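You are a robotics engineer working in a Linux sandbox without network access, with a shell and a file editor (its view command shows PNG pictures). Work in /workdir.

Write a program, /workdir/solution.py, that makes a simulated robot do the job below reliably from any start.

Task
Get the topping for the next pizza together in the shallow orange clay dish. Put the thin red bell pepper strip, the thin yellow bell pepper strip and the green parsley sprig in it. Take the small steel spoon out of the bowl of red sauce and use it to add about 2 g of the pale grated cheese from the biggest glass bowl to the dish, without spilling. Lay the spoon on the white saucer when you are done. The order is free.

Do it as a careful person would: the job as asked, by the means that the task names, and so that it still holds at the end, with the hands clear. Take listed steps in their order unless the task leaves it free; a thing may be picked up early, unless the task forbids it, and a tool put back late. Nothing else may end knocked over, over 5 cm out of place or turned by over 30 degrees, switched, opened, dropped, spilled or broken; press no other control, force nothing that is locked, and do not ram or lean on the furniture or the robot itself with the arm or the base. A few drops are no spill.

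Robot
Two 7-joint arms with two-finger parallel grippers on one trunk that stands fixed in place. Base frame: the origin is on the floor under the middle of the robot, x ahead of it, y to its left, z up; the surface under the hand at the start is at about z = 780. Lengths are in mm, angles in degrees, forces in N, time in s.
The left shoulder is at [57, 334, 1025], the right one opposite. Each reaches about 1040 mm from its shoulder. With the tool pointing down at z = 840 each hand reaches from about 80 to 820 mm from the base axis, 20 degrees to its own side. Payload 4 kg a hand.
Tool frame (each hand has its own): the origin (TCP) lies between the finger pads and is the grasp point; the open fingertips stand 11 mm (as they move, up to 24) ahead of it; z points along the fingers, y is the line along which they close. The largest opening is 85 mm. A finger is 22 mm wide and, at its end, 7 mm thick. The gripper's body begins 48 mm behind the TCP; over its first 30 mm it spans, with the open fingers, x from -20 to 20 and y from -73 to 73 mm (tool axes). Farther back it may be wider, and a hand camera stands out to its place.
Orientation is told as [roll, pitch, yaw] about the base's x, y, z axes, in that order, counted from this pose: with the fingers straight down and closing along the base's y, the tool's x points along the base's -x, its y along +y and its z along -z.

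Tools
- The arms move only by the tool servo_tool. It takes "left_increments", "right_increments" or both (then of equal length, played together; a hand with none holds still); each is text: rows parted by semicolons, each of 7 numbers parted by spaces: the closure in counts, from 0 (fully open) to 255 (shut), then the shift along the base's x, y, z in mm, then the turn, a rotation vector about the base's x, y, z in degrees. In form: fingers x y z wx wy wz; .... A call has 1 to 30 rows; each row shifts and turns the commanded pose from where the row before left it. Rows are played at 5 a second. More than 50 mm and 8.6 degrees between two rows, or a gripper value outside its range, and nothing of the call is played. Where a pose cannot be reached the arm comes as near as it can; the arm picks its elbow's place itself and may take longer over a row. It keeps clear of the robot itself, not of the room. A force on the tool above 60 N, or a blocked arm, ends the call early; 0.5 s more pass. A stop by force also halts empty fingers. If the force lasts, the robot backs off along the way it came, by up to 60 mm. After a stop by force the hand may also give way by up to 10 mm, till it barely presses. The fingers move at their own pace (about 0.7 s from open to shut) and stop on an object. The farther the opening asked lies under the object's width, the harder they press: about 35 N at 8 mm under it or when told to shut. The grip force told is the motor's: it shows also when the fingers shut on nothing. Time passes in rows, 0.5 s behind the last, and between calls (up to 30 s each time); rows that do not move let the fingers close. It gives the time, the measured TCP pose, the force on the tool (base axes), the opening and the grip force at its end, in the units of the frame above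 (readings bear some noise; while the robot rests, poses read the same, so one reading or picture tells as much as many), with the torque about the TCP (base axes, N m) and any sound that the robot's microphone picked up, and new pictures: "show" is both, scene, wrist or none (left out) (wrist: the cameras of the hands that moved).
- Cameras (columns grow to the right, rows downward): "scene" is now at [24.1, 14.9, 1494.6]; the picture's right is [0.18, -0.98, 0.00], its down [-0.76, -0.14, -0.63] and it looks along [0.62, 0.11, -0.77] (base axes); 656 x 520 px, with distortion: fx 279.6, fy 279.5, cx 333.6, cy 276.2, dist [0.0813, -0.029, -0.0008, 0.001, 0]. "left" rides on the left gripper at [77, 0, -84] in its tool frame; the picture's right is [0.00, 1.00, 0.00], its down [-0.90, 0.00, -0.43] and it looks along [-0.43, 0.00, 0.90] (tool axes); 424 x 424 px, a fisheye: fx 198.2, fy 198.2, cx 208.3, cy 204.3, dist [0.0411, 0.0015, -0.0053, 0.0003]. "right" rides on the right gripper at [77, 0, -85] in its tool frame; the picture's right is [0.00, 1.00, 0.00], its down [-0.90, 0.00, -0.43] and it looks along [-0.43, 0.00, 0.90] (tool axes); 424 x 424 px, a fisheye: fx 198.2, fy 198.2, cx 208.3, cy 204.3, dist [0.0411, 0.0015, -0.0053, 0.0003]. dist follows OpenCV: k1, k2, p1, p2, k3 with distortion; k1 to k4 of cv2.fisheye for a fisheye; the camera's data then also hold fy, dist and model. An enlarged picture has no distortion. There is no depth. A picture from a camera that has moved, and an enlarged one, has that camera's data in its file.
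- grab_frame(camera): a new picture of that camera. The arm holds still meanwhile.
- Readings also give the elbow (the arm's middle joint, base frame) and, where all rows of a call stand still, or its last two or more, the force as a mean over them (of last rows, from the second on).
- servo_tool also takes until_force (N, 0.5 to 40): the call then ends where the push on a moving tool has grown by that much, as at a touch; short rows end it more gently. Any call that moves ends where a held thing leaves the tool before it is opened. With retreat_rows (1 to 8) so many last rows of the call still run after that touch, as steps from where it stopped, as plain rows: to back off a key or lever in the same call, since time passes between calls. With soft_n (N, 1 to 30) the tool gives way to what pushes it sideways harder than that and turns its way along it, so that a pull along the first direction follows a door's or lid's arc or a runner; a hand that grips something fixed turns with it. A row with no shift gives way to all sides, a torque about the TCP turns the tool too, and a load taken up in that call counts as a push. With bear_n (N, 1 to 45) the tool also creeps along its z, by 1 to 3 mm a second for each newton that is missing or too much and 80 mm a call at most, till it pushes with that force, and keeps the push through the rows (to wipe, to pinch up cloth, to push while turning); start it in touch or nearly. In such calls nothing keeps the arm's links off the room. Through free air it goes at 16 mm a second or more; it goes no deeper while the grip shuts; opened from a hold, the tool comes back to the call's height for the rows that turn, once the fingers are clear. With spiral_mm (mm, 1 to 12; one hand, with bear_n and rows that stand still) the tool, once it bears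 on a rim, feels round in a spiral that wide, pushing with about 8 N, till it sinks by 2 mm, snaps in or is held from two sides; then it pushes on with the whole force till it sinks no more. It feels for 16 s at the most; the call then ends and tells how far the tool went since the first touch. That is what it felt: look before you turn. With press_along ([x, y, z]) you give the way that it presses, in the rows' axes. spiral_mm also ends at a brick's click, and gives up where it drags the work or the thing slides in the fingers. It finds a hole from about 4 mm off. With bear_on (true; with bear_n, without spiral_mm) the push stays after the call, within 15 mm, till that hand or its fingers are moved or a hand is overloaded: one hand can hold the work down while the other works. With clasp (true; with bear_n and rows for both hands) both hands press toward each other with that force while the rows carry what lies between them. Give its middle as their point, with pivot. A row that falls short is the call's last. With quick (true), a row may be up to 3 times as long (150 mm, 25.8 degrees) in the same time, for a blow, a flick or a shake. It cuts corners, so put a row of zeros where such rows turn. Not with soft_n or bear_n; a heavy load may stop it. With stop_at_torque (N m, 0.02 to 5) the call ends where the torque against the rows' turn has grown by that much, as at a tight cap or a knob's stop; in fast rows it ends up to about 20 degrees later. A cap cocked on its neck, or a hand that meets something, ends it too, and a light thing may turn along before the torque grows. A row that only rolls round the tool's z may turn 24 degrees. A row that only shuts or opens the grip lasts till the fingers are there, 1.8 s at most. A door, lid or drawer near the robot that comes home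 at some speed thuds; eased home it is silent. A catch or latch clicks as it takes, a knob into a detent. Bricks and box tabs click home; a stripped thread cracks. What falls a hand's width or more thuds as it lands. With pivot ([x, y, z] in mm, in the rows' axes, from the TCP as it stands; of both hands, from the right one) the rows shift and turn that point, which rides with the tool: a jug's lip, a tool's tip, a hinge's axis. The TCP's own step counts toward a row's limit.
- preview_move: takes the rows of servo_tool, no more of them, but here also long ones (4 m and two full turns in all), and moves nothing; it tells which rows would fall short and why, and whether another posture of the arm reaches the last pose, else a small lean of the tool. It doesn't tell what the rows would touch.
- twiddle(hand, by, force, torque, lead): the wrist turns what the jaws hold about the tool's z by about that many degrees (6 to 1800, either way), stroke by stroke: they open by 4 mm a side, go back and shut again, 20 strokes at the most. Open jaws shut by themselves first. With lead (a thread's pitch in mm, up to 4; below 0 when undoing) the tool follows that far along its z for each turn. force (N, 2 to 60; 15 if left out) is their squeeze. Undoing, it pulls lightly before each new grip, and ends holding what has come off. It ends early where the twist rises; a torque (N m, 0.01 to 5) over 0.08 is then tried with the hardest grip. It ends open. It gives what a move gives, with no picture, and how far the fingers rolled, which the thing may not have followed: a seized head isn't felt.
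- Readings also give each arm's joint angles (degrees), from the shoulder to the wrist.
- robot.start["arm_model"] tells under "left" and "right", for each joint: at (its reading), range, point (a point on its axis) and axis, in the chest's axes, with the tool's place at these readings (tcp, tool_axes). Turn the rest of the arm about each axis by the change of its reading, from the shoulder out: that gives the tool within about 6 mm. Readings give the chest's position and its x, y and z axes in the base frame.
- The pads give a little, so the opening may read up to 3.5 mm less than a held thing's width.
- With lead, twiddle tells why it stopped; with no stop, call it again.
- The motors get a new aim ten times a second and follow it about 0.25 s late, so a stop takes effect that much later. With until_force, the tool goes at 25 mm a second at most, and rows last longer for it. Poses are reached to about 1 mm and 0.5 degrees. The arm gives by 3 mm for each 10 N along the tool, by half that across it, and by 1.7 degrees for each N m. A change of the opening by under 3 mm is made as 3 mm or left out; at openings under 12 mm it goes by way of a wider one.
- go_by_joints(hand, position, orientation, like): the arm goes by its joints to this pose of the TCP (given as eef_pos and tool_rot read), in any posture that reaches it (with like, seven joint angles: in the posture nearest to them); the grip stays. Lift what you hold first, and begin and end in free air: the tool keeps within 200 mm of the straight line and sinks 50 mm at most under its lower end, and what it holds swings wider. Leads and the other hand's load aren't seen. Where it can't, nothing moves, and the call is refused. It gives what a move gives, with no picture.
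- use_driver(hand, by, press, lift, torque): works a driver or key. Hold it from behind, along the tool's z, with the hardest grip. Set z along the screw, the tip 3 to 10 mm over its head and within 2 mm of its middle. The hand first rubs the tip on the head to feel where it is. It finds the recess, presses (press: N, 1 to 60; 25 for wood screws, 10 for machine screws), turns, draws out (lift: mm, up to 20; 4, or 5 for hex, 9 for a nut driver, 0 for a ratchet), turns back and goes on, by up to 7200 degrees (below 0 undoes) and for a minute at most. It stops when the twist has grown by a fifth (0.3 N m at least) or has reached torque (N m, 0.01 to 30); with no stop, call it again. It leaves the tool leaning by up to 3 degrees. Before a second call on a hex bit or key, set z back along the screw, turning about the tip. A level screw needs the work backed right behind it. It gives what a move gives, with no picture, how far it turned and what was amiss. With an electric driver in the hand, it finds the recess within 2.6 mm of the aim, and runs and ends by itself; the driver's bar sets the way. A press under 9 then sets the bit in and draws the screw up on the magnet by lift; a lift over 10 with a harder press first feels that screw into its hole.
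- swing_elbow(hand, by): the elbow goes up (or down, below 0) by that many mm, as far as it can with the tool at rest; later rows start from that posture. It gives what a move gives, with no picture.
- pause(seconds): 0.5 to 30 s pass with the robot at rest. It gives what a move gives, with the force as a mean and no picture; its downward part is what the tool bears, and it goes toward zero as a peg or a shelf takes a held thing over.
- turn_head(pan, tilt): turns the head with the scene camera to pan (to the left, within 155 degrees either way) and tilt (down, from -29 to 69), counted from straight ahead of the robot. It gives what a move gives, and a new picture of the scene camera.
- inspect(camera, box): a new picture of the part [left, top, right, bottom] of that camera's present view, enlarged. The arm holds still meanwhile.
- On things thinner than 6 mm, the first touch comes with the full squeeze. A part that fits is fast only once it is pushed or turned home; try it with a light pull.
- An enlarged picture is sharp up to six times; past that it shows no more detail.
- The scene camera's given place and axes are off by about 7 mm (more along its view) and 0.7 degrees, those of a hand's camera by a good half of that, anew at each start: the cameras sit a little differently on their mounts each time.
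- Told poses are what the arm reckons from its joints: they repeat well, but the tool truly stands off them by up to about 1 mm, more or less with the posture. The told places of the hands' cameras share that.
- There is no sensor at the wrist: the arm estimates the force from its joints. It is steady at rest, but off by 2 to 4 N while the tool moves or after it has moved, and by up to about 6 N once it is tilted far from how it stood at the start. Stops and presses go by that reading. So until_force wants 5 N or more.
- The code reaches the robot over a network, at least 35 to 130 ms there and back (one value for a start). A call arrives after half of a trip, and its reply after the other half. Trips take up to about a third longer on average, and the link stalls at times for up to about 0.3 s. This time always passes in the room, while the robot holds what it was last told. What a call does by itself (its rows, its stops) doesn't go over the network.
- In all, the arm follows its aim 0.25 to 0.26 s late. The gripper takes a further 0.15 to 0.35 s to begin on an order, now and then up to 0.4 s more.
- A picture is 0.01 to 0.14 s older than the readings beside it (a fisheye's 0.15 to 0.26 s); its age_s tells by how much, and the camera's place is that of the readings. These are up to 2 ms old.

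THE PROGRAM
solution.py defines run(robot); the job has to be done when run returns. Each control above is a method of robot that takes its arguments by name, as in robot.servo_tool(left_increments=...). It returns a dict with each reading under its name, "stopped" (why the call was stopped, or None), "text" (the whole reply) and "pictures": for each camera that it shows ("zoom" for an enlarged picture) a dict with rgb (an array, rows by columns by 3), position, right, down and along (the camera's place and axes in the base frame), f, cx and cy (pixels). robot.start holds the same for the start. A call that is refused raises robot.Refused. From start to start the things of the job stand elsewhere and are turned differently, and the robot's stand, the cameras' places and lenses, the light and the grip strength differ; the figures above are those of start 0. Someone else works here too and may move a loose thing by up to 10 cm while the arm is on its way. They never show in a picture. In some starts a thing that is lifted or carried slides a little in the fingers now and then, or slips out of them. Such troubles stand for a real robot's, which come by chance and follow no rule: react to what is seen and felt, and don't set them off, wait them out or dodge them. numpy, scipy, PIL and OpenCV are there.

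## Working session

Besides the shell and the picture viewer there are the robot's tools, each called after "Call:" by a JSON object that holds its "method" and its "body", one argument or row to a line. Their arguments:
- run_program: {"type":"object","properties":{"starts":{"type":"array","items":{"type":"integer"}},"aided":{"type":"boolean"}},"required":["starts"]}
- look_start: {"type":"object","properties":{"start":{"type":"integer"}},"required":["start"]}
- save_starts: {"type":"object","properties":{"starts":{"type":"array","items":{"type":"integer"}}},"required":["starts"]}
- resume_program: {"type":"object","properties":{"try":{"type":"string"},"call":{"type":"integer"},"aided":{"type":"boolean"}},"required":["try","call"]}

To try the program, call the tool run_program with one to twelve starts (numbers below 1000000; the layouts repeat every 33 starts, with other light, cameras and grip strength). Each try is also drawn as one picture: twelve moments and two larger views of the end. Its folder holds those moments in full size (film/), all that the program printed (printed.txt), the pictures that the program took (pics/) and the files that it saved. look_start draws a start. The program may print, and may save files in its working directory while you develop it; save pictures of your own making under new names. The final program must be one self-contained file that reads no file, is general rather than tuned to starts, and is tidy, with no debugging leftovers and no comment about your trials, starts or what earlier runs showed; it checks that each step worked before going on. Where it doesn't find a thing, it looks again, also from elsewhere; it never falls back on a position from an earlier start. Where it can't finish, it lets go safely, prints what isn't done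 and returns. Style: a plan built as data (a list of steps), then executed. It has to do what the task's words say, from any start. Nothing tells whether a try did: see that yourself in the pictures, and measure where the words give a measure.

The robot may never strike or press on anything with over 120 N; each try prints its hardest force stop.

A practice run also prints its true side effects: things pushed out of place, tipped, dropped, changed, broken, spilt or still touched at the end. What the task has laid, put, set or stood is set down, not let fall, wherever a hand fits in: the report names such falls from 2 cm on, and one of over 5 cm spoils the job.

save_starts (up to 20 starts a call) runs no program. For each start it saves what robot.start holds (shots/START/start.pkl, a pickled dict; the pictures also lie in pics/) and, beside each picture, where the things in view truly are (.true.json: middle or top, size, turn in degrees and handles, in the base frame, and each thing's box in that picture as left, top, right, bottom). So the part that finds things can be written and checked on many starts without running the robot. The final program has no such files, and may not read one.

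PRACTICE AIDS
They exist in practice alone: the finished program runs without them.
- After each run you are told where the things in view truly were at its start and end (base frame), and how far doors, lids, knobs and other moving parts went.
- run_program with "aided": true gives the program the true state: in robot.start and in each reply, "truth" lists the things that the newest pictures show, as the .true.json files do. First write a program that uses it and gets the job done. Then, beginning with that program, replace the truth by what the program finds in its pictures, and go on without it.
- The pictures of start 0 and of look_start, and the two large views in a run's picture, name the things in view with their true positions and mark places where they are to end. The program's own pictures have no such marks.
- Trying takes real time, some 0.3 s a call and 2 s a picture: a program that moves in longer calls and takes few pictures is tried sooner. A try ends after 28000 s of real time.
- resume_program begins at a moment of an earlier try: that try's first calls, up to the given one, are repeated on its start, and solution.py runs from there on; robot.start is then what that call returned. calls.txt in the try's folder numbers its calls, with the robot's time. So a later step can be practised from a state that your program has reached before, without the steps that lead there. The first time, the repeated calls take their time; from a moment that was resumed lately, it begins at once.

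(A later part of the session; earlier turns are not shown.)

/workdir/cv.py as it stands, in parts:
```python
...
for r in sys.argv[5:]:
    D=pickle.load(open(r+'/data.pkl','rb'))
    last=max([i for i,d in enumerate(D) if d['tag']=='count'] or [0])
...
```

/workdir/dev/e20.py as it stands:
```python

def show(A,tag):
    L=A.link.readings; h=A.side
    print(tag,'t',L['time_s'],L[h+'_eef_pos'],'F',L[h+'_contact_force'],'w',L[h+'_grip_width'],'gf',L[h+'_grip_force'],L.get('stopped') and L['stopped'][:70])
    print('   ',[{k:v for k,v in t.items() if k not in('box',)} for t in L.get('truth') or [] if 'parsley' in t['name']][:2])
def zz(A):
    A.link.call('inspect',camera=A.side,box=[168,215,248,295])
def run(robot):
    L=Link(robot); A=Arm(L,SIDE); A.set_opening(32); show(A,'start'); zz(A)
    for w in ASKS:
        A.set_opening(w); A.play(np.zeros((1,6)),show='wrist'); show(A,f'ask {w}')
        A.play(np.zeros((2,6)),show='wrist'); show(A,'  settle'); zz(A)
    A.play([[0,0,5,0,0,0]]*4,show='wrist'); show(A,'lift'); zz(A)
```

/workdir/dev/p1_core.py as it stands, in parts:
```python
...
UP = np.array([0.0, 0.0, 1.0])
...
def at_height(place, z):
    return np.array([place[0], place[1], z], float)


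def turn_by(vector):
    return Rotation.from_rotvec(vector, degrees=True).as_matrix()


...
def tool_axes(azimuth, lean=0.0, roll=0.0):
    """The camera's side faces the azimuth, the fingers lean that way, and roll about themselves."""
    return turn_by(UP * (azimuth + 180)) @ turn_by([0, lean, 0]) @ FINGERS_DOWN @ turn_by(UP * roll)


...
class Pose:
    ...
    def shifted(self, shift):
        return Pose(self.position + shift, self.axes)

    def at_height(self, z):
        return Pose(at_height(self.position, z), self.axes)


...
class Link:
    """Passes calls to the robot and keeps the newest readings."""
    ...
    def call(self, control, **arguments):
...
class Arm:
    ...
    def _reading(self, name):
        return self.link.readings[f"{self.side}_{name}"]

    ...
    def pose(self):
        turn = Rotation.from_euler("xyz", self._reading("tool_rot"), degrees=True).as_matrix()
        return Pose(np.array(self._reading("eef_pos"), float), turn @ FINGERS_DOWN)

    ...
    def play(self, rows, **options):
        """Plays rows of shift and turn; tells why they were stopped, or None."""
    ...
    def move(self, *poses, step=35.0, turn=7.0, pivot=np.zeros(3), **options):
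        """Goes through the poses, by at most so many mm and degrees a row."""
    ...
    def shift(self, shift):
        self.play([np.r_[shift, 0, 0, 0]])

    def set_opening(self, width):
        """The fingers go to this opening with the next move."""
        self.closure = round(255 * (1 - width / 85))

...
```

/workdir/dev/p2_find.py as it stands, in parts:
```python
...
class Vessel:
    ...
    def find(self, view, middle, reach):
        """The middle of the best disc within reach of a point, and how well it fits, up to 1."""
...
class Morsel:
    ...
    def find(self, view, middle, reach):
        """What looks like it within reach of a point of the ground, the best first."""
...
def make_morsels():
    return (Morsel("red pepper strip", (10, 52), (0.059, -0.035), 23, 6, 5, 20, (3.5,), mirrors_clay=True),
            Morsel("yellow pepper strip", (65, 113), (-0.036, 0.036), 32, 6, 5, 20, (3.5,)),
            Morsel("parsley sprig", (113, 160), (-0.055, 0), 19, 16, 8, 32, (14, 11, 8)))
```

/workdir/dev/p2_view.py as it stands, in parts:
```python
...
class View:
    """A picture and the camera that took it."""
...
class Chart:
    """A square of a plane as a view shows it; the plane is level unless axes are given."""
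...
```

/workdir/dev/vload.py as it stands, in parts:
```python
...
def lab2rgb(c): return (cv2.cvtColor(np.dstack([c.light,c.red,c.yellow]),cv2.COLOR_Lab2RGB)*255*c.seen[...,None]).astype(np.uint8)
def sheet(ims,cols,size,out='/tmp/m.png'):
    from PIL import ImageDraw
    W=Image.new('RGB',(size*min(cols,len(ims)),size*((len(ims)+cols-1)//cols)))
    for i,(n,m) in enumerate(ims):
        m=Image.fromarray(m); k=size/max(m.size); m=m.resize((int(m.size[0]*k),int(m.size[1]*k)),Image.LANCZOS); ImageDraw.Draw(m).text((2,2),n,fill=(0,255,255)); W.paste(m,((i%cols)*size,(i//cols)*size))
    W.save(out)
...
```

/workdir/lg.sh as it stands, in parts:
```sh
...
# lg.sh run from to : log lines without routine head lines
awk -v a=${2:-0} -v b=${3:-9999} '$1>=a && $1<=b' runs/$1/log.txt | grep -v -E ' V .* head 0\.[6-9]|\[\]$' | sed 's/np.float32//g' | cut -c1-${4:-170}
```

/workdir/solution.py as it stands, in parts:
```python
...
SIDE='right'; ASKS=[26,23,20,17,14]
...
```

Call:
{"method": "resume_program", "body": {
  "try": "027_start12",
  "call": 188,
  "aided": true
}}

```text
start 12: the program ran to its end; ended at 276 s after 18 calls; force stops 0; side effects: parsley is still touched; picture: runs/030_start12/film.png
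truly, at the start (base frame, mm): bell pepper strip middle [326.0, 74.0, 782.0], turned 74.0 degrees; clay dish middle [540.0, -140.0, 793.0], turned -90.0 degrees; bell pepper strip middle [382.0, -232.0, 782.0], turned -168.0 degrees; parsley sprig middle [426.0, -238.0, 784.0], turned 19.0 degrees; small spoon middle [468.0, -324.0, 806.0], turned 126.0 degrees; grated cheese bowl middle [473.0, 71.0, 807.0], turned -44.0 degrees; saucer top [389.0, 375.0, 784.0], turned 77.0 degrees; pizza sauce bowl middle [480.0, -340.0, 799.0], turned 90.0 degrees; sweetcorn bowl middle [655.0, -306.0, 799.0], turned -90.0 degrees; diced tomato bowl middle [671.0, -228.0, 799.0], turned -90.0 degrees; saucer middle [389.0, 375.0, 788.0], turned 77.0 degrees; chilli flake bowl middle [723.0, 18.0, 795.0], turned -90.0 degrees; olive bowl middle [778.0, -255.0, 803.0], turned -90.0 degrees; bread slice middle [726.0, -476.0, 813.0]; bread slice middle [744.0, -458.0, 800.0]; serving board middle [764.0, -444.0, 788.0], turned -61.0 degrees
truly, at the end (base frame, mm): bell pepper strip middle [531.0, -121.0, 787.0], turned 136.0 degrees; clay dish middle [540.0, -140.0, 793.0], turned -90.0 degrees; bell pepper strip middle [568.0, -142.0, 787.0], turned -44.0 degrees; parsley sprig middle [425.0, -240.0, 801.0], turned 27.0 degrees; small spoon middle [379.0, 388.0, 791.0], turned 139.0 degrees; grated cheese bowl middle [473.0, 71.0, 807.0], turned -44.0 degrees; saucer top [389.0, 375.0, 784.0], turned 77.0 degrees; pizza sauce bowl middle [481.0, -340.0, 799.0], turned 89.0 degrees; sweetcorn bowl middle [655.0, -306.0, 799.0], turned -90.0 degrees; diced tomato bowl middle [671.0, -228.0, 799.0], turned -90.0 degrees; saucer middle [389.0, 375.0, 788.0], turned 77.0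 degrees; olive bowl middle [778.0, -255.0, 803.0], turned -90.0 degrees; bread slice middle [726.0, -476.0, 813.0]; serving board middle [764.0, -444.0, 788.0], turned -61.0 degrees; pizza seasoning bowl middle [780.0, -85.0, 795.0], turned -90.0 degrees; chilli flake bowl middle [723.0, 18.0, 795.0], turned -90.0 degrees
t_top_z': [780.0, 788.0]}]
ask 26 t 263.1 [424.7, -239.5, 803.8] F [-2.2, -2.0, 5.0] w 26.5 gf 0.6 None
    [{'name': 'parsley sprig', 'centre': [426.0, -238.0, 784.0], 'size': [16.0, 18.0, 8.0], 'yaw': 19.0, 'tilt': 0, 'foot_top_z': [780.0, 788.0]}]
  settle t 264.1 [424.7, -239.5, 803.8] F [-2.1, -2.0, 5.0] w 26.5 gf 1.5 None
    [{'name': 'parsley sprig', 'centre': [426.0, -238.0, 784.0], 'size': [16.0, 18.0, 8.0], 'yaw': 19.0, 'tilt': 0, 'foot_top_z': [780.0, 788.0]}]
ask 23 t 266.1 [424.1, -240.6, 804.0] F [-2.7, -3.0, 6.2] w 23.1 gf 0.7 None
    [{'name': 'parsley sprig', 'centre': [426.0, -238.0, 784.0], 'size': [16.0, 18.0, 8.0], 'yaw': 19.0, 'tilt': 0, 'foot_top_z': [780.0, 788.0]}]
  settle t 267.0 [424.1, -240.6, 804.0] F [-2.7, -2.9, 6.1] w 23.1 gf 0.5 None
    [{'name': 'parsley sprig', 'centre': [426.0, -238.0, 784.0], 'size': [16.0, 18.0, 8.0], 'yaw': 19.0, 'tilt': 0, 'foot_top_z': [780.0, 788.0]}]
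ask 20 t 268.3 [424.2, -239.8, 804.0] F [-2.3, -2.8, 7.5] w 18.4 gf 1.1 None
    [{'name': 'parsley sprig', 'centre': [426.0, -238.0, 784.0], 'size': [16.0, 18.0, 8.0], 'yaw': 19.0, 'tilt': 0, 'foot_top_z': [780.0, 788.0]}]
  settle t 269.3 [424.2, -239.8, 804.0] F [-2.1, -2.9, 7.4] w 18.4 gf 0.9 None
    [{'name': 'parsley sprig', 'centre': [426.0, -238.0, 784.0], 'size': [16.0, 18.0, 8.0], 'yaw': 19.0, 'tilt': 0, 'foot_top_z': [780.0, 788.0]}]
ask 17 t 271.3 [424.7, -239.2, 804.1] F [-2.5, -1.8, 6.6] w 17.7 gf 0.1 None
    [{'name': 'parsley sprig', 'centre': [426.0, -239.0, 784.0], 'size': [16.0, 18.0, 8.0], 'yaw': 28.0, 'tilt': 0, 'foot_top_z': [780.0, 788.0]}]
  settle t 272.3 [424.7, -239.1, 804.1] F [-2.5, -1.7, 6.5] w 17.7 gf 0.1 None
    [{'name': 'parsley sprig', 'centre': [426.0, -239.0, 784.0], 'size': [16.0, 18.0, 8.0], 'yaw': 28.0, 'tilt': 0, 'foot_top_z': [780.0, 788.0]}]
ask 14 t 273.5 [424.6, -239.3, 804.2] F [-1.4, -1.2, 6.6] w 15.3 gf 6.4 None
    [{'name': 'parsley sprig', 'centre': [426.0, -239.0, 784.0], 'size': [16.0, 18.0, 8.0], 'yaw': 27.0, 'tilt': 0, 'foot_top_z': [780.0, 788.0]}]
  settle t 274.5 [424.6, -239.3, 804.2] F [-1.3, -1.1, 6.5] w 15.3 gf 6.5 None
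    [{'name': 'parsley sprig', 'centre': [426.0, -239.0, 784.0], 'size': [16.0, 18.0, 8.0], 'yaw': 27.0, 'tilt': 0, 'foot_top_z': [780.0, 788.0]}]
lift t 275.9 [423.7, -240.0, 821.2] F [-1.8, -2.2, -1.5] w 15.3 gf 6.6 None
    [{'name': 'parsley sprig', 'centre': [425.0, -240.0, 801.0], 'size': [16.0, 18.0, 8.0], 'yaw': 27.0, 'tilt': 0, 'foot_top_z': [797.0, 805.0]}]
```

```bash
cd /workdir && python - <<'EOF'
s=open('dev/e20.py').read()
s=s.replace("    print('   ',[{k:v for k,v in t.items() if k not in('box',)} for t in L.get('truth') or [] if 'parsley' in t['name']][:2])\n","    print('   ',[(t['centre'],t['yaw'],t['tilt']) for t in L.get('truth') or [] if 'parsley' in t['name']][:1])\n")
s=s.replace("show(A,'start'); zz(A)","A.shift(LIFT*UP); show(A,'start'); zz(A)")
open('dev/e20.py','w').write(s)
EOF
cat dev/p1_core.py > solution.py; echo "SIDE='right'; ASKS=[14]; LIFT=5" >> solution.py; cat dev/e20.py >> solution.py
```

```text
(no output)
```

Call:
{"method": "resume_program", "body": {
  "try": "027_start12",
  "call": 188,
  "aided": true
}}

```text
start 12: the program ran to its end; ended at 267 s after 7 calls; force stops 0; side effects: none; picture: runs/031_start12/film.png
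truly, at the start (base frame, mm): bell pepper strip middle [326.0, 74.0, 782.0], turned 74.0 degrees; clay dish middle [540.0, -140.0, 793.0], turned -90.0 degrees; bell pepper strip middle [382.0, -232.0, 782.0], turned -168.0 degrees; parsley sprig middle [426.0, -238.0, 784.0], turned 19.0 degrees; small spoon middle [468.0, -324.0, 806.0], turned 126.0 degrees; grated cheese bowl middle [473.0, 71.0, 807.0], turned -44.0 degrees; saucer top [389.0, 375.0, 784.0], turned 77.0 degrees; pizza sauce bowl middle [480.0, -340.0, 799.0], turned 90.0 degrees; sweetcorn bowl middle [655.0, -306.0, 799.0], turned -90.0 degrees; diced tomato bowl middle [671.0, -228.0, 799.0], turned -90.0 degrees; saucer middle [389.0, 375.0, 788.0], turned 77.0 degrees; chilli flake bowl middle [723.0, 18.0, 795.0], turned -90.0 degrees; olive bowl middle [778.0, -255.0, 803.0], turned -90.0 degrees; bread slice middle [726.0, -476.0, 813.0]; bread slice middle [744.0, -458.0, 800.0]; serving board middle [764.0, -444.0, 788.0], turned -61.0 degrees
truly, at the end (base frame, mm): bell pepper strip middle [531.0, -121.0, 787.0], turned 136.0 degrees; clay dish middle [540.0, -140.0, 793.0], turned -90.0 degrees; bell pepper strip middle [568.0, -142.0, 787.0], turned -44.0 degrees; parsley sprig middle [424.0, -240.0, 783.0], turned 34.0 degrees; small spoon middle [379.0, 388.0, 791.0], turned 139.0 degrees; grated cheese bowl middle [473.0, 71.0, 807.0], turned -44.0 degrees; saucer top [389.0, 375.0, 784.0], turned 77.0 degrees; pizza sauce bowl middle [481.0, -340.0, 799.0], turned 89.0 degrees; sweetcorn bowl middle [655.0, -306.0, 799.0], turned -90.0 degrees; diced tomato bowl middle [671.0, -228.0, 799.0], turned -90.0 degrees; saucer middle [389.0, 375.0, 788.0], turned 77.0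 degrees; olive bowl middle [778.0, -255.0, 803.0], turned -90.0 degrees; bread slice middle [726.0, -476.0, 813.0]; serving board middle [764.0, -444.0, 788.0], turned -61.0 degrees; pizza seasoning bowl middle [780.0, -85.0, 795.0], turned -90.0 degrees; chilli flake bowl middle [723.0, 18.0, 795.0], turned -90.0 degrees
start t 262.8 [423.8, -239.6, 805.8] F [-1.2, -1.7, -1.2] w 32.0 gf 0.0 None
    [([426.0, -238.0, 784.0], 19.0, 0)]
ask 14 t 264.0 [423.7, -239.5, 805.9] F [-1.0, -1.7, -1.6] w 13.9 gf 0.1 None
    [([424.0, -239.0, 783.0], 34.0, 30)]
  settle t 265.0 [423.7, -239.5, 805.9] F [-1.1, -1.6, -1.6] w 13.9 gf 0.1 None
    [([424.0, -239.0, 783.0], 34.0, 30)]
lift t 266.4 [423.7, -239.9, 826.0] F [-1.3, -1.2, -1.9] w 13.9 gf 0.1 None
    [([424.0, -240.0, 783.0], 34.0, 30)]
```

```bash
cd /workdir && cat dev/p1_core.py > solution.py; echo "SIDE='right'; ASKS=[20,17,14,11,8]; LIFT=4" >> solution.py; cat dev/e20.py >> solution.py
```

```text
(no output)
```

Call:
{"method": "resume_program", "body": {
  "try": "027_start12",
  "call": 188,
  "aided": true
}}

```text
start 12: the program ran to its end; ended at 275 s after 19 calls; force stops 0; side effects: parsley broken; parsley is still touched; picture: runs/032_start12/film.png
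truly, at the start (base frame, mm): bell pepper strip middle [326.0, 74.0, 782.0], turned 74.0 degrees; clay dish middle [540.0, -140.0, 793.0], turned -90.0 degrees; bell pepper strip middle [382.0, -232.0, 782.0], turned -168.0 degrees; parsley sprig middle [426.0, -238.0, 784.0], turned 19.0 degrees; small spoon middle [468.0, -324.0, 806.0], turned 126.0 degrees; grated cheese bowl middle [473.0, 71.0, 807.0], turned -44.0 degrees; saucer top [389.0, 375.0, 784.0], turned 77.0 degrees; pizza sauce bowl middle [480.0, -340.0, 799.0], turned 90.0 degrees; sweetcorn bowl middle [655.0, -306.0, 799.0], turned -90.0 degrees; diced tomato bowl middle [671.0, -228.0, 799.0], turned -90.0 degrees; saucer middle [389.0, 375.0, 788.0], turned 77.0 degrees; chilli flake bowl middle [723.0, 18.0, 795.0], turned -90.0 degrees; olive bowl middle [778.0, -255.0, 803.0], turned -90.0 degrees; bread slice middle [726.0, -476.0, 813.0]; bread slice middle [744.0, -458.0, 800.0]; serving board middle [764.0, -444.0, 788.0], turned -61.0 degrees
truly, at the end (base frame, mm): bell pepper strip middle [531.0, -121.0, 787.0], turned 136.0 degrees; clay dish middle [540.0, -140.0, 793.0], turned -90.0 degrees; bell pepper strip middle [568.0, -142.0, 787.0], turned -44.0 degrees; parsley sprig middle [426.0, -239.0, 804.0], turned 26.0 degrees; small spoon middle [379.0, 388.0, 791.0], turned 139.0 degrees; grated cheese bowl middle [473.0, 71.0, 807.0], turned -44.0 degrees; saucer top [389.0, 375.0, 784.0], turned 77.0 degrees; pizza sauce bowl middle [481.0, -340.0, 799.0], turned 89.0 degrees; sweetcorn bowl middle [655.0, -306.0, 799.0], turned -90.0 degrees; diced tomato bowl middle [671.0, -228.0, 799.0], turned -90.0 degrees; saucer middle [389.0, 375.0, 788.0], turned 77.0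 degrees; olive bowl middle [778.0, -255.0, 803.0], turned -90.0 degrees; bread slice middle [726.0, -476.0, 813.0]; serving board middle [764.0, -444.0, 788.0], turned -61.0 degrees; pizza seasoning bowl middle [780.0, -85.0, 795.0], turned -90.0 degrees; chilli flake bowl middle [723.0, 18.0, 795.0], turned -90.0 degrees
start t 262.8 [424.0, -239.7, 804.5] F [-1.5, -2.0, -1.3] w 32.0 gf 0.0 None
    [([426.0, -238.0, 784.0], 19.0, 0)]
ask 20 t 264.0 [424.0, -239.5, 804.9] F [-1.5, -1.9, -1.7] w 20.1 gf 0.1 None
    [([426.0, -238.0, 784.0], 19.0, 0)]
  settle t 265.0 [424.0, -239.5, 804.9] F [-1.6, -1.8, -1.7] w 20.1 gf 0.1 None
    [([426.0, -238.0, 784.0], 19.0, 0)]
ask 17 t 266.4 [424.0, -239.5, 804.9] F [-1.6, -1.8, -1.7] w 17.3 gf 0.1 None
    [([426.0, -239.0, 784.0], 19.0, 0)]
  settle t 267.3 [424.0, -239.5, 804.9] F [-1.6, -1.8, -1.7] w 17.3 gf 0.2 None
    [([426.0, -239.0, 784.0], 19.0, 0)]
ask 14 t 268.7 [424.1, -239.5, 805.0] F [-1.5, -1.9, -1.5] w 12.2 gf 27.6 None
    [([425.0, -239.0, 784.0], 26.0, 0)]
  settle t 269.4 [424.1, -239.5, 804.9] F [-1.5, -1.7, -1.7] w 16.3 gf 2.0 stopped in row 2 (right hand): the held thing left the tool; the comma
    [([425.0, -239.0, 784.0], 26.0, 0)]
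ask 11 t 270.5 [424.1, -239.5, 805.0] F [-1.6, -1.8, -1.6] w 12.9 gf 8.3 None
    [([425.0, -239.0, 784.0], 26.0, 0)]
  settle t 271.5 [424.1, -239.5, 805.0] F [-1.4, -1.8, -1.6] w 12.9 gf 9.3 None
    [([425.0, -239.0, 784.0], 26.0, 0)]
ask 8 t 272.5 [424.1, -239.4, 805.0] F [-1.5, -1.9, -1.7] w 12.2 gf 21.0 None
    [([425.0, -239.0, 784.0], 26.0, 0)]
  settle t 273.5 [424.1, -239.4, 805.0] F [-1.5, -2.0, -1.6] w 12.2 gf 20.9 None
    [([425.0, -239.0, 784.0], 26.0, 0)]
lift t 274.9 [424.5, -239.8, 825.0] F [-1.2, -1.1, -2.2] w 12.2 gf 21.2 None
    [([426.0, -239.0, 804.0], 26.0, 0)]
```

```bash
cd /workdir && cat > dev/e21.py <<'EOF'

def poll(A,n):
    out=[]
    for i in range(n):
        r=A.link.robot.preview_move(**{A.side+'_increments':'0 0 0 0 0 0 0'})
        if A.side+'_grip_width' not in r: r=A.link.robot.grab_frame(camera=A.side)
        out.append(f"{r['time_s']:.2f}:{r[A.side+'_grip_width']}/{r[A.side+'_grip_force']}")
    print('   ',' '.join(out))
def run(robot):
    L=Link(robot); A=Arm(L,SIDE); A.set_opening(32); A.shift(LIFT*UP)
    for w,n in ASKS:
        A.set_opening(w); s=A.play([[0,0,0,0,0,0.6]] if n else np.zeros((1,6))); print('ask',w,L.readings['time_s'],A.width,A._reading('grip_force'),A.pose.position[2],s and s[:60]); poll(A,n)
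    A.play([[0,0,5,0,0,0]]*4); print('lift',A.width,A._reading('grip_force'))
EOF
cat dev/p1_core.py > solution.py; echo "SIDE='right'; ASKS=[(20,0),(17,4),(14,22)]; LIFT=4" >> solution.py; cat dev/e21.py >> solution.py
```

```text
(no output)
```

Call:
{"method": "resume_program", "body": {
  "try": "027_start12",
  "call": 188
}}

```text
start 12: the program crashed; ended at 265 s after 5 calls; force stops 0; side effects: none; picture: runs/033_start12/film.png
truly, at the start (base frame, mm): bell pepper strip middle [326.0, 74.0, 782.0], turned 74.0 degrees; clay dish middle [540.0, -140.0, 793.0], turned -90.0 degrees; bell pepper strip middle [382.0, -232.0, 782.0], turned -168.0 degrees; parsley sprig middle [426.0, -238.0, 784.0], turned 19.0 degrees; small spoon middle [468.0, -324.0, 806.0], turned 126.0 degrees; grated cheese bowl middle [473.0, 71.0, 807.0], turned -44.0 degrees; saucer top [389.0, 375.0, 784.0], turned 77.0 degrees; pizza sauce bowl middle [480.0, -340.0, 799.0], turned 90.0 degrees; sweetcorn bowl middle [655.0, -306.0, 799.0], turned -90.0 degrees; diced tomato bowl middle [671.0, -228.0, 799.0], turned -90.0 degrees; saucer middle [389.0, 375.0, 788.0], turned 77.0 degrees; chilli flake bowl middle [723.0, 18.0, 795.0], turned -90.0 degrees; olive bowl middle [778.0, -255.0, 803.0], turned -90.0 degrees; bread slice middle [726.0, -476.0, 813.0]; bread slice middle [744.0, -458.0, 800.0]; serving board middle [764.0, -444.0, 788.0], turned -61.0 degrees
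truly, at the end (base frame, mm): bell pepper strip middle [531.0, -121.0, 787.0], turned 136.0 degrees; clay dish middle [540.0, -140.0, 793.0], turned -90.0 degrees; parsley sprig middle [426.0, -239.0, 784.0], turned 19.0 degrees; small spoon middle [379.0, 388.0, 791.0], turned 139.0 degrees; grated cheese bowl middle [473.0, 71.0, 807.0], turned -44.0 degrees; saucer top [389.0, 375.0, 784.0], turned 77.0 degrees; pizza sauce bowl middle [481.0, -340.0, 799.0], turned 89.0 degrees; sweetcorn bowl middle [655.0, -306.0, 799.0], turned -90.0 degrees; diced tomato bowl middle [671.0, -228.0, 799.0], turned -90.0 degrees; saucer middle [389.0, 375.0, 788.0], turned 77.0 degrees; olive bowl middle [778.0, -255.0, 803.0], turned -90.0 degrees; bread slice middle [726.0, -476.0, 813.0]; serving board middle [764.0, -444.0, 788.0], turned -61.0 degrees; pizza seasoning bowl middle [780.0, -85.0, 795.0], turned -90.0 degrees; chilli flake bowl middle [723.0, 18.0, 795.0], turned -90.0 degrees; oregano bowl middle [785.0, -23.0, 795.0], turned -90.0 degrees
ask 20 264.0 20.1 0.0 804.8 None
    
ask 17 265.2 17.3 0.1 804.8 None
Traceback (most recent call last):
  File "solution.py", line 249, in run
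    A.set_opening(w); s=A.play([[0,0,0,0,0,0.6]] if n else np.zeros((1,6))); print('ask',w,L.readings['time_s'],A.width,A._reading('grip_force'),A.pose.position[2],s and s[:60]); poll(A,n)
                                                                                                                                                                                   ~~~~^^^^^
  File "solution.py", line 244, in poll
    out.append(f"{r['time_s']:.2f}:{r[A.side+'_grip_width']}/{r[A.side+'_grip_force']}")
                  ~^^^^^^^^^^
KeyError: 'time_s'
```

```bash
cd /workdir && python - <<'EOF'
s=open('dev/e21.py').read()
a=s.index("        r=A.link.robot.preview_move"); b=s.index("        out.append")
s=s[:a]+"        r=A.link.robot.pause(seconds=0.5)\n"+s[b:]
open('dev/e21.py','w').write(s)
EOF
cat dev/p1_core.py > solution.py; echo "SIDE='right'; ASKS=[(20,0),(17,2),(14,14)]; LIFT=4" >> solution.py; cat dev/e21.py >> solution.py
```

```text
(no output)
```

Call:
{"method": "resume_program", "body": {
  "try": "027_start12",
  "call": 188
}}

```text
start 12: the program ran to its end; ended at 285 s after 21 calls; force stops 0; side effects: parsley is still touched; picture: runs/034_start12/film.png
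truly, at the start (base frame, mm): bell pepper strip middle [326.0, 74.0, 782.0], turned 74.0 degrees; clay dish middle [540.0, -140.0, 793.0], turned -90.0 degrees; bell pepper strip middle [382.0, -232.0, 782.0], turned -168.0 degrees; parsley sprig middle [426.0, -238.0, 784.0], turned 19.0 degrees; small spoon middle [468.0, -324.0, 806.0], turned 126.0 degrees; grated cheese bowl middle [473.0, 71.0, 807.0], turned -44.0 degrees; saucer top [389.0, 375.0, 784.0], turned 77.0 degrees; pizza sauce bowl middle [480.0, -340.0, 799.0], turned 90.0 degrees; sweetcorn bowl middle [655.0, -306.0, 799.0], turned -90.0 degrees; diced tomato bowl middle [671.0, -228.0, 799.0], turned -90.0 degrees; saucer middle [389.0, 375.0, 788.0], turned 77.0 degrees; chilli flake bowl middle [723.0, 18.0, 795.0], turned -90.0 degrees; olive bowl middle [778.0, -255.0, 803.0], turned -90.0 degrees; bread slice middle [726.0, -476.0, 813.0]; bread slice middle [744.0, -458.0, 800.0]; serving board middle [764.0, -444.0, 788.0], turned -61.0 degrees
truly, at the end (base frame, mm): bell pepper strip middle [531.0, -121.0, 787.0], turned 136.0 degrees; clay dish middle [540.0, -140.0, 793.0], turned -90.0 degrees; bell pepper strip middle [568.0, -142.0, 787.0], turned -44.0 degrees; parsley sprig middle [425.0, -239.0, 804.0], turned 35.0 degrees; small spoon middle [379.0, 388.0, 791.0], turned 139.0 degrees; grated cheese bowl middle [473.0, 71.0, 807.0], turned -44.0 degrees; saucer top [389.0, 375.0, 784.0], turned 77.0 degrees; pizza sauce bowl middle [481.0, -340.0, 799.0], turned 89.0 degrees; sweetcorn bowl middle [655.0, -306.0, 799.0], turned -90.0 degrees; diced tomato bowl middle [671.0, -228.0, 799.0], turned -90.0 degrees; saucer middle [389.0, 375.0, 788.0], turned 77.0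 degrees; olive bowl middle [778.0, -255.0, 803.0], turned -90.0 degrees; bread slice middle [726.0, -476.0, 813.0]; serving board middle [764.0, -444.0, 788.0], turned -61.0 degrees; pizza seasoning bowl middle [780.0, -85.0, 795.0], turned -90.0 degrees; chilli flake bowl middle [723.0, 18.0, 795.0], turned -90.0 degrees
ask 20 264.0 20.1 0.0 804.8 None
    
ask 17 265.2 17.3 0.1 804.8 None
    266.30:17.3/0.1 267.40:17.3/0.1
ask 14 268.6 15.3 5.3 805.0 None
    269.70:15.3/6.2 270.80:15.3/5.3 271.90:15.3/5.3 272.90:15.3/5.6 274.00:15.3/5.2 275.10:15.3/5.5 276.10:15.3/5.6 277.20:15.3/5.9 278.30:15.3/6.1 279.30:15.3/5.2 280.40:15.3/5.8 281.50:15.3/5.5 282.50:15.3/5.3 283.60:15.3/5.6
lift 15.3 5.7
```

```bash
cd /workdir && cat > dev/e22.py <<'EOF'

def ask(A,w,kind):
    A.set_opening(w); t=A.link.readings['time_s']
    s=A.play({'g':np.zeros((1,6)),'z':np.zeros((3,6)),'r':[[0,0,0,0,0,0.3],[0,0,0,0,0,-0.3]]}[kind])
    return f"{w}>{A.width}/{A._reading('grip_force')}({A.link.readings['time_s']-t:.1f}s){'!' if s else ''}"
def run(robot):
    L=Link(robot); A=Arm(L,'right'); A.set_opening(32); A.shift(4*UP); P=A.pose
    A.move(P.shifted(20*UP))
    print('air')
    for k in range(3): print(' ',*[ask(A,w,'g') for w in (20,17,14,11,8)])
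    for k in range(2): print(' ',*[ask(A,w,'g') for w in (32,14)])
    ask(A,32,'g'); A.move(P,step=5); print('sprig',A.pose.position)
    for k in range(4): print(' g',*[ask(A,w,'g') for w in (23,17,14,14)])
    for k in range(4): print(' r',*[ask(A,w,'r') for w in (23,17,14,14)])
    for k in range(4): print(' g',*[ask(A,w,'g') for w in (28,14,14)])
EOF
cat dev/p1_core.py dev/e22.py > solution.py
```

```text
(no output)
```

Call:
{"method": "resume_program", "body": {
  "try": "027_start12",
  "call": 188
}}

```text
start 12: the program ran to its end; ended at 339 s after 67 calls; force stops 0; side effects: parsley is still touched; picture: runs/035_start12/film.png
truly, at the start (base frame, mm): bell pepper strip middle [326.0, 74.0, 782.0], turned 74.0 degrees; clay dish middle [540.0, -140.0, 793.0], turned -90.0 degrees; bell pepper strip middle [382.0, -232.0, 782.0], turned -168.0 degrees; parsley sprig middle [426.0, -238.0, 784.0], turned 19.0 degrees; small spoon middle [468.0, -324.0, 806.0], turned 126.0 degrees; grated cheese bowl middle [473.0, 71.0, 807.0], turned -44.0 degrees; saucer top [389.0, 375.0, 784.0], turned 77.0 degrees; pizza sauce bowl middle [480.0, -340.0, 799.0], turned 90.0 degrees; sweetcorn bowl middle [655.0, -306.0, 799.0], turned -90.0 degrees; diced tomato bowl middle [671.0, -228.0, 799.0], turned -90.0 degrees; saucer middle [389.0, 375.0, 788.0], turned 77.0 degrees; chilli flake bowl middle [723.0, 18.0, 795.0], turned -90.0 degrees; olive bowl middle [778.0, -255.0, 803.0], turned -90.0 degrees; bread slice middle [726.0, -476.0, 813.0]; bread slice middle [744.0, -458.0, 800.0]; serving board middle [764.0, -444.0, 788.0], turned -61.0 degrees
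truly, at the end (base frame, mm): bell pepper strip middle [531.0, -121.0, 787.0], turned 136.0 degrees; clay dish middle [540.0, -140.0, 793.0], turned -90.0 degrees; bell pepper strip middle [568.0, -142.0, 787.0], turned -44.0 degrees; parsley sprig middle [426.0, -239.0, 784.0], turned 31.0 degrees; small spoon middle [379.0, 388.0, 791.0], turned 139.0 degrees; grated cheese bowl middle [473.0, 71.0, 807.0], turned -44.0 degrees; saucer top [389.0, 375.0, 784.0], turned 77.0 degrees; pizza sauce bowl middle [481.0, -340.0, 799.0], turned 89.0 degrees; sweetcorn bowl middle [655.0, -306.0, 799.0], turned -90.0 degrees; diced tomato bowl middle [671.0, -228.0, 799.0], turned -90.0 degrees; saucer middle [389.0, 375.0, 788.0], turned 77.0 degrees; olive bowl middle [778.0, -255.0, 803.0], turned -90.0 degrees; bread slice middle [726.0, -476.0, 813.0]; serving board middle [764.0, -444.0, 788.0], turned -61.0 degrees; pizza seasoning bowl middle [780.0, -85.0, 795.0], turned -90.0 degrees; chilli flake bowl middle [723.0, 18.0, 795.0], turned -90.0 degrees
air
  20>20.1/0.1(1.1s) 17>17.3/0.1(1.3s) 14>13.9/0.1(1.3s) 11>11.2/0.1(1.3s) 8>8.8/0.1(1.4s)
  20>20.1/0.0(1.0s) 17>16.7/0.0(1.3s) 14>13.9/0.1(1.2s) 11>10.9/0.1(1.3s) 8>8.2/0.0(1.3s)
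  20>20.1/0.1(1.0s) 17>17.3/0.0(1.3s) 14>13.9/0.1(1.2s) 11>11.2/0.1(1.3s) 8>8.2/0.1(1.5s)
  32>32.0/0.1(1.3s) 14>13.9/0.2(1.2s)
  32>32.0/0.0(1.4s) 14>13.9/0.0(1.1s)
sprig [ 423.5 -239.6  804.7]
 g 23>23.1/0.0(1.1s) 17>17.3/0.2(1.2s) 14>15.6/2.9(1.3s) 14>15.6/2.8(0.8s)
 g 23>22.8/0.0(1.1s) 17>16.7/0.0(1.0s) 14>15.6/3.9(1.2s) 14>15.6/4.3(0.8s)
 g 23>22.8/0.0(1.2s) 17>16.7/0.0(1.1s) 14>15.3/4.0(1.3s) 14>15.3/3.6(0.8s)
 g 23>22.8/0.0(0.9s) 17>16.7/0.0(1.1s) 14>15.3/4.0(1.3s) 14>15.3/4.3(0.8s)
 r 23>22.8/0.0(1.0s) 17>16.7/0.0(0.9s) 14>15.3/3.7(1.5s) 14>15.3/4.1(1.0s)
 r 23>22.8/0.0(1.5s) 17>16.7/0.1(1.4s) 14>15.3/3.4(1.0s) 14>15.3/3.6(0.9s)
 r 23>22.8/0.0(1.5s) 17>16.7/0.1(1.0s) 14>15.3/3.9(1.0s) 14>15.3/4.0(0.9s)
 r 23>22.8/0.1(1.5s) 17>16.7/0.0(1.5s) 14>15.3/4.3(1.4s) 14>15.3/3.7(1.0s)
 g 28>27.9/0.1(1.2s) 14>15.3/3.8(1.1s) 14>15.3/3.9(0.8s)
 g 28>27.9/0.1(1.2s) 14>15.3/4.1(1.1s) 14>15.3/4.0(0.8s)
 g 28>27.9/0.0(1.2s) 14>15.3/4.1(1.1s) 14>15.3/3.4(0.8s)
 g 28>27.9/0.1(1.2s) 14>15.3/4.3(1.1s) 14>15.3/4.1(0.8s)
```

```bash
cd /workdir && cat > /tmp/t.py <<'EOF'
import pickle,glob,re,sys,numpy as np,cv2
src=''.join(open(f'dev/{n}.py').read() for n in ('p1_core','p2_view','p2_find'))
exec(src)
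tiles=[]
for r in sorted(glob.glob('runs/02[5-7]*')):
    try: D=pickle.load(open(r+'/data.pkl','rb'))
    except Exception as e: continue
    L=open(r+'/log.txt').read().split('== put the parsley')
    if len(L)<2: continue
    g=re.search(r'([\d.]+) grip \w+ 14 -> (\S+) (\S+)',L[1]); t=float(g.group(1))
    az=[int(x) for x in re.findall(r'G \w+ az (-?\d+)',L[1][:g.start()])][-1]
    d=[d for d in D if d['tag']=='morsel' and 'parsley' in d['name'] and d['t']<t][-1]
    tr=d['truth']['parsley sprig']; v=View(d['pic'],d['shift']); m=make_morsels()[2]
    s=m.find(v,d['middle'],d['reach'])[0]
    off=turn_by(-UP*tr['yaw'])@(s.place-np.array(tr['centre']))
    print(r,'close dir rel yaw',round((az+90-tr['yaw'])%180),'pca rel',round((s.azimuth-tr['yaw'])%180),'off',np.round(off[:2],1),tr['size'],'w',g.group(2),g.group(3),'EVENT' if 'left the tool' in L[1][:g.start()] else '')
    c=Chart(v,np.array(tr['centre']),16,0.125,turn_by(UP*tr['yaw']))
    im=cv2.cvtColor(np.dstack([c.light,c.red,c.yellow]),cv2.COLOR_Lab2BGR)
    tiles.append((im.transpose(1,0,2)[::-1]*255).astype(np.uint8))
tiles+=[tiles[0]*0]*(-len(tiles)%5)
cv2.imwrite('/tmp/m.png',np.vstack([np.hstack(tiles[i:i+5]) for i in range(0,len(tiles),5)]))
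EOF
python /tmp/t.py
```

```text
runs/025_start0 close dir rel yaw 10 pca rel 104 off [-1.7 -0.8] [16.0, 18.0, 8.0] w 16.0 4.2 
runs/025_start1 close dir rel yaw 37 pca rel 106 off [-0.1  1.2] [16.0, 18.0, 8.0] w 15.6 3.3 
runs/026_start10 close dir rel yaw 53 pca rel 142 off [-0.5  0.7] [16.0, 18.0, 8.0] w 15.2 2.4 
runs/026_start2 close dir rel yaw 3 pca rel 99 off [-2.1  0.9] [16.0, 18.0, 8.0] w 16.0 5.8 
runs/026_start3 close dir rel yaw 23 pca rel 109 off [-0.3  3. ] [16.0, 18.0, 8.0] w 15.7 5.0 
runs/026_start6 close dir rel yaw 23 pca rel 104 off [1.3 0.2] [16.0, 18.0, 8.0] w 16.1 3.9 
runs/026_start9 close dir rel yaw 54 pca rel 144 off [-1.   1.4] [16.0, 18.0, 8.0] w 15.3 4.4 
runs/027_start11 close dir rel yaw 58 pca rel 146 off [-3.7 -1.3] [16.0, 18.0, 8.0] w 14.3 2.0 EVENT
runs/027_start12 close dir rel yaw 53 pca rel 145 off [-2.9 -1. ] [16.0, 18.0, 8.0] w 13.3 0.4 EVENT
runs/027_start17 close dir rel yaw 165 pca rel 97 off [-0.4  1.3] [16.0, 18.0, 8.0] w 17.2 5.5 
runs/027_start4 close dir rel yaw 46 pca rel 97 off [ 0.3 -0.5] [16.0, 18.0, 8.0] w 14.0 0.0 EVENT
runs/027_start42 close dir rel yaw 52 pca rel 144 off [-0.7  1.3] [16.0, 18.0, 8.0] w 15.6 2.9 
runs/027_start5 close dir rel yaw 40 pca rel 140 off [-3.9  1.7] [16.0, 18.0, 8.0] w 15.6 3.5 
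runs/027_start7 close dir rel yaw 115 pca rel 80 off [-1.5  1.6] [16.0, 18.0, 8.0] w 17.7 14.9 
runs/027_start8 close dir rel yaw 49 pca rel 146 off [-2.5  1.4] [16.0, 18.0, 8.0] w 22.3 1.7 EVENT
```

View /tmp/m.png

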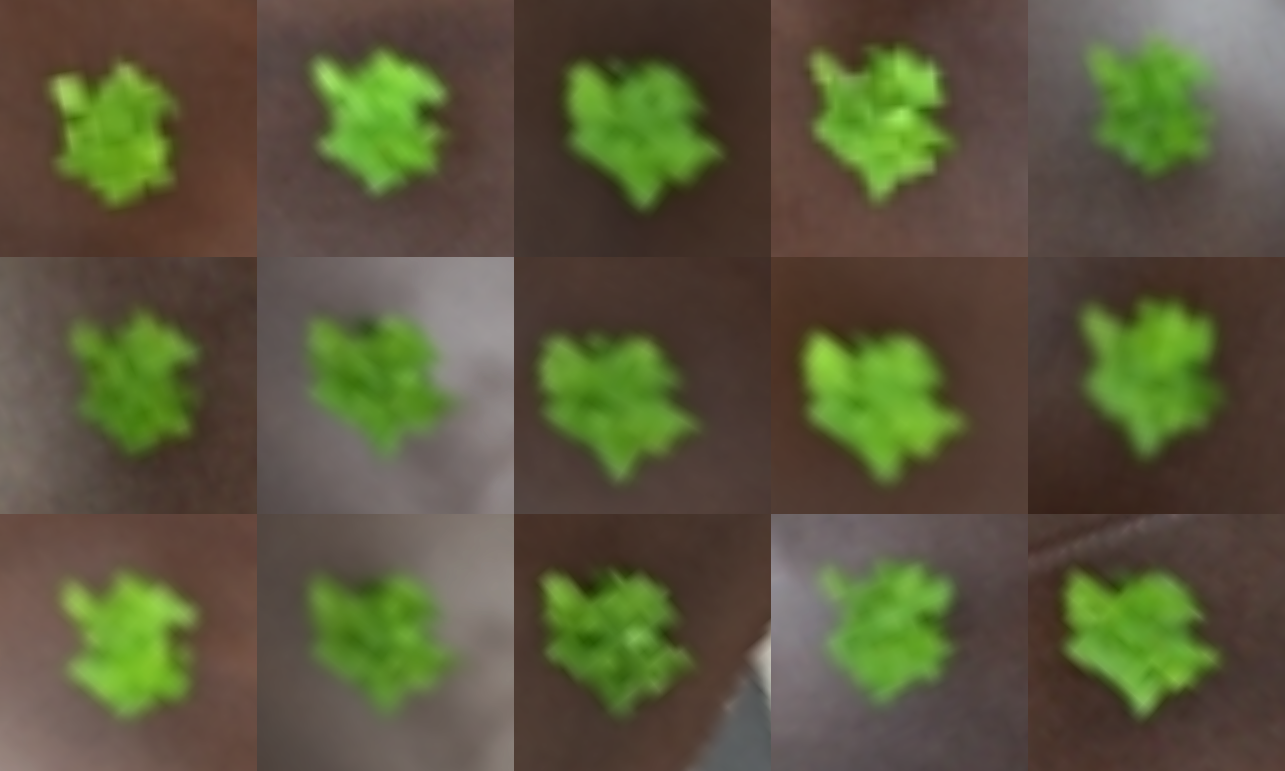

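```bash
cd /workdir && cat > dev/e23.py <<'EOF'

def ask(A,w,n=1):
    A.set_opening(w); t=A.link.readings['time_s']
    s=A.play(np.zeros((n,6)))
    return f"{w}>{A.width}/{A._reading('grip_force')}({A.link.readings['time_s']-t:.1f}){'!' if s else ''}"
def sprig(A):
    r=A.link.call('grab_frame',camera=A.side)
    return [t for t in r['truth'] if 'parsley' in t['name']][0]
def run(robot):
    L=Link(robot); A=Arm(L,'right'); A.set_opening(32); A.shift(4*UP); rng=np.random.default_rng(SEED)
    for rel,asks in TRIALS:
        A.set_opening(32); A.play(np.zeros((1,6))); A.move(A.pose.at_height(825),step=10); t=sprig(A)
        az=min((t['yaw']+rel-90+180*k for k in range(-3,4)),key=lambda a:abs(a-110))
        P=Pose(at_height(np.array(t['centre'])+np.r_[rng.uniform(-1.5,1.5,2),0],Z),tool_axes(az))
        A.move(P.at_height(825)); A.move(P,step=7)
        print(rel,t['yaw'],t['tilt'],f'z{A.pose.position[2]}',*[ask(A,w)+' '+ask(A,w,2) for w in asks])
    A.set_opening(32); A.play(np.zeros((1,6))); A.move(A.pose.at_height(825),step=10)
EOF
cat dev/p1_core.py > solution.py; echo "SEED=1; Z=805.2; TRIALS=[(r,[14]) for r in (0,90,15,105,30,120,165,75,135,150,60,45,55,50,55,50)]" >> solution.py; cat dev/e23.py >> solution.py
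```

```text
(no output)
```

Call:
{"method": "resume_program", "body": {
  "try": "027_start12",
  "call": 188,
  "aided": true
}}

```text
start 12: the program ran to its end; ended at 395 s after 115 calls; force stops 0; side effects: parsley broken; picture: runs/036_start12/film.png
truly, at the start (base frame, mm): bell pepper strip middle [326.0, 74.0, 782.0], turned 74.0 degrees; clay dish middle [540.0, -140.0, 793.0], turned -90.0 degrees; bell pepper strip middle [382.0, -232.0, 782.0], turned -168.0 degrees; parsley sprig middle [426.0, -238.0, 784.0], turned 19.0 degrees; small spoon middle [468.0, -324.0, 806.0], turned 126.0 degrees; grated cheese bowl middle [473.0, 71.0, 807.0], turned -44.0 degrees; saucer top [389.0, 375.0, 784.0], turned 77.0 degrees; pizza sauce bowl middle [480.0, -340.0, 799.0], turned 90.0 degrees; sweetcorn bowl middle [655.0, -306.0, 799.0], turned -90.0 degrees; diced tomato bowl middle [671.0, -228.0, 799.0], turned -90.0 degrees; saucer middle [389.0, 375.0, 788.0], turned 77.0 degrees; chilli flake bowl middle [723.0, 18.0, 795.0], turned -90.0 degrees; olive bowl middle [778.0, -255.0, 803.0], turned -90.0 degrees; bread slice middle [726.0, -476.0, 813.0]; bread slice middle [744.0, -458.0, 800.0]; serving board middle [764.0, -444.0, 788.0], turned -61.0 degrees
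truly, at the end (base frame, mm): bell pepper strip middle [531.0, -121.0, 787.0], turned 136.0 degrees; clay dish middle [540.0, -140.0, 793.0], turned -90.0 degrees; parsley sprig middle [426.0, -230.0, 784.0], turned 34.0 degrees; small spoon middle [379.0, 388.0, 791.0], turned 139.0 degrees; grated cheese bowl middle [473.0, 71.0, 807.0], turned -44.0 degrees; saucer top [389.0, 375.0, 784.0], turned 77.0 degrees; pizza sauce bowl middle [481.0, -340.0, 799.0], turned 89.0 degrees; sweetcorn bowl middle [655.0, -306.0, 799.0], turned -90.0 degrees; diced tomato bowl middle [671.0, -228.0, 799.0], turned -90.0 degrees; saucer middle [389.0, 375.0, 788.0], turned 77.0 degrees; olive bowl middle [778.0, -255.0, 803.0], turned -90.0 degrees; pizza seasoning bowl middle [780.0, -85.0, 795.0], turned -90.0 degrees; bread slice middle [726.0, -476.0, 813.0]; chilli flake bowl middle [723.0, 18.0, 795.0], turned -90.0 degrees; serving board middle [764.0, -444.0, 788.0], turned -61.0 degrees; bread slice middle [744.0, -458.0, 800.0]
0 19.0 0 z805.2 14>15.6/4.1(1.2) 14>15.6/4.3(1.0)
90 19.0 0 z804.6 14>17.3/11.3(1.8) 14>17.3/11.0(0.9)
15 19.0 0 z805.3 14>13.9/0.3(1.1) 14>13.9/0.1(1.0)
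105 21.0 30 z806.1 14>15.0/1.8(1.2) 14>15.0/2.3(0.9)
30 24.0 30 z804.5 14>14.3/2.4(1.3) 14>14.3/3.1(1.0)
120 24.0 30 z804.7 14>15.0/1.8(1.3) 14>15.0/1.7(1.0)
165 45.0 30 z804.6 14>15.6/5.1(1.2) 14>15.6/4.5(0.9)
75 17.0 0 z805.3 14>16.7/8.0(1.2) 14>16.7/7.5(0.9)
135 18.0 0 z804.9 14>18.4/17.4(1.8) 14>18.4/17.5(1.0)
150 18.0 0 z804.9 14>18.0/15.1(1.7) 14>18.0/14.3(1.0)
60 18.0 0 z804.3 14>16.0/6.5(1.2) 14>16.0/5.9(1.0)
45 20.0 0 z804.4 14>17.7/0.0(2.1)! 14>13.6/0.1(0.9)
55 18.0 0 z805.0 14>13.9/0.5(1.4) 14>13.9/1.2(0.9)
50 22.0 0 z805.2 14>13.9/0.4(1.2) 14>13.9/0.3(0.9)
55 22.0 0 z804.4 14>13.9/0.1(1.1) 14>13.9/0.2(1.0)
50 28.0 0 z805.4 14>13.9/0.2(1.3) 14>13.9/0.1(1.0)
```

```bash
cd /workdir && cat dev/p1_core.py > solution.py; echo "SEED=2; Z=804.8; TRIALS=[(r,[a]) for a in (17,16,15) for r in (90,140,100,150,80,130,110,160,120)]" >> solution.py; cat dev/e23.py >> solution.py
```

```text
(no output)
```

Call:
{"method": "resume_program", "body": {
  "try": "027_start12",
  "call": 188,
  "aided": true
}}

```text
start 12: the program ran to its end; ended at 493 s after 192 calls; force stops 0; side effects: parsley broken; picture: runs/037_start12/film.png
truly, at the start (base frame, mm): bell pepper strip middle [326.0, 74.0, 782.0], turned 74.0 degrees; clay dish middle [540.0, -140.0, 793.0], turned -90.0 degrees; bell pepper strip middle [382.0, -232.0, 782.0], turned -168.0 degrees; parsley sprig middle [426.0, -238.0, 784.0], turned 19.0 degrees; small spoon middle [468.0, -324.0, 806.0], turned 126.0 degrees; grated cheese bowl middle [473.0, 71.0, 807.0], turned -44.0 degrees; saucer top [389.0, 375.0, 784.0], turned 77.0 degrees; pizza sauce bowl middle [480.0, -340.0, 799.0], turned 90.0 degrees; sweetcorn bowl middle [655.0, -306.0, 799.0], turned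 -90.0 degrees; diced tomato bowl middle [671.0, -228.0, 799.0], turned -90.0 degrees; saucer middle [389.0, 375.0, 788.0], turned 77.0 degrees; chilli flake bowl middle [723.0, 18.0, 795.0], turned -90.0 degrees; olive bowl middle [778.0, -255.0, 803.0], turned -90.0 degrees; bread slice middle [726.0, -476.0, 813.0]; bread slice middle [744.0, -458.0, 800.0]; serving board middle [764.0, -444.0, 788.0], turned -61.0 degrees
truly, at the end (base frame, mm): bell pepper strip middle [531.0, -121.0, 787.0], turned 136.0 degrees; clay dish middle [540.0, -140.0, 793.0], turned -90.0 degrees; bell pepper strip middle [568.0, -142.0, 787.0], turned -44.0 degrees; parsley sprig middle [448.0, -243.0, 783.0], turned 23.0 degrees; small spoon middle [379.0, 388.0, 791.0], turned 139.0 degrees; grated cheese bowl middle [473.0, 71.0, 807.0], turned -44.0 degrees; saucer top [389.0, 375.0, 784.0], turned 77.0 degrees; pizza sauce bowl middle [481.0, -340.0, 799.0], turned 89.0 degrees; sweetcorn bowl middle [655.0, -306.0, 799.0], turned -90.0 degrees; diced tomato bowl middle [671.0, -228.0, 799.0], turned -90.0 degrees; saucer middle [389.0, 375.0, 788.0], turned 77.0 degrees; olive bowl middle [778.0, -255.0, 803.0], turned -90.0 degrees; bread slice middle [726.0, -476.0, 813.0]; serving board middle [764.0, -444.0, 788.0], turned -61.0 degrees; pizza seasoning bowl middle [780.0, -85.0, 795.0], turned -90.0 degrees; chilli flake bowl middle [723.0, 18.0, 795.0], turned -90.0 degrees
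90 19.0 0 z805.1 17>18.0/1.9(1.1) 17>18.0/1.7(1.0)
140 19.0 0 z804.4 17>19.0/5.8(1.1) 17>19.0/7.0(1.0)
100 18.0 0 z804.6 17>18.0/2.1(1.4) 17>18.0/1.6(1.0)
150 18.0 0 z804.5 17>18.7/4.6(1.2) 17>18.7/5.0(1.0)
80 17.0 0 z805.0 17>17.7/2.1(1.2) 17>17.7/1.8(1.0)
130 18.0 0 z805.2 17>19.0/9.7(1.2) 17>19.0/8.2(1.0)
110 19.0 0 z804.6 17>18.4/2.9(1.2) 17>18.4/3.1(1.0)
160 21.0 0 z804.5 17>18.0/2.8(1.1) 17>18.0/2.3(1.0)
120 19.0 0 z804.0 17>18.4/6.8(1.4) 17>18.4/7.0(1.0)
90 21.0 0 z804.2 16>18.4/0.1(2.2)! 16>15.6/1.3(1.0)
140 20.0 0 z804.3 16>18.0/6.6(1.3) 16>18.0/5.6(1.0)
100 20.0 0 z804.3 16>16.0/0.1(1.1) 16>16.0/0.1(1.0)
150 20.0 0 z804.7 16>18.0/4.0(1.0) 16>18.0/4.3(1.0)
80 19.0 0 z804.8 16>16.0/0.1(1.2) 16>16.0/0.1(0.9)
130 20.0 0 z804.0 16>17.7/14.4(1.2) 16>20.1/0.1(1.2)!
110 20.0 0 z804.9 16>16.0/0.0(1.1) 16>16.0/0.1(1.0)
160 20.0 0 z804.6 16>16.3/0.9(1.4) 16>16.3/1.0(0.9)
120 18.0 0 z804.2 16>16.0/0.1(1.4) 16>16.0/0.0(0.9)
90 19.0 0 z804.9 15>15.3/0.1(1.1) 15>15.3/0.1(1.0)
140 19.0 0 z804.3 15>15.3/36.1(1.1) 15>15.3/0.0(0.9)!
100 19.0 0 z804.8 15>15.3/0.0(1.3) 15>15.3/0.0(1.0)
150 19.0 0 z804.5 15>15.3/0.3(1.2) 15>15.3/0.2(1.0)
80 18.0 0 z804.5 15>15.3/0.1(1.2) 15>15.3/0.1(0.9)
130 18.0 0 z804.4 15>15.3/0.0(1.2) 15>15.3/0.1(1.1)
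110 20.0 0 z804.5 15>15.3/0.1(1.2) 15>15.3/0.0(0.9)
160 20.0 0 z804.4 15>15.3/0.5(1.4) 15>15.3/0.3(1.0)
120 19.0 0 z804.1 15>15.3/0.0(1.2) 15>15.3/0.1(1.1)
```

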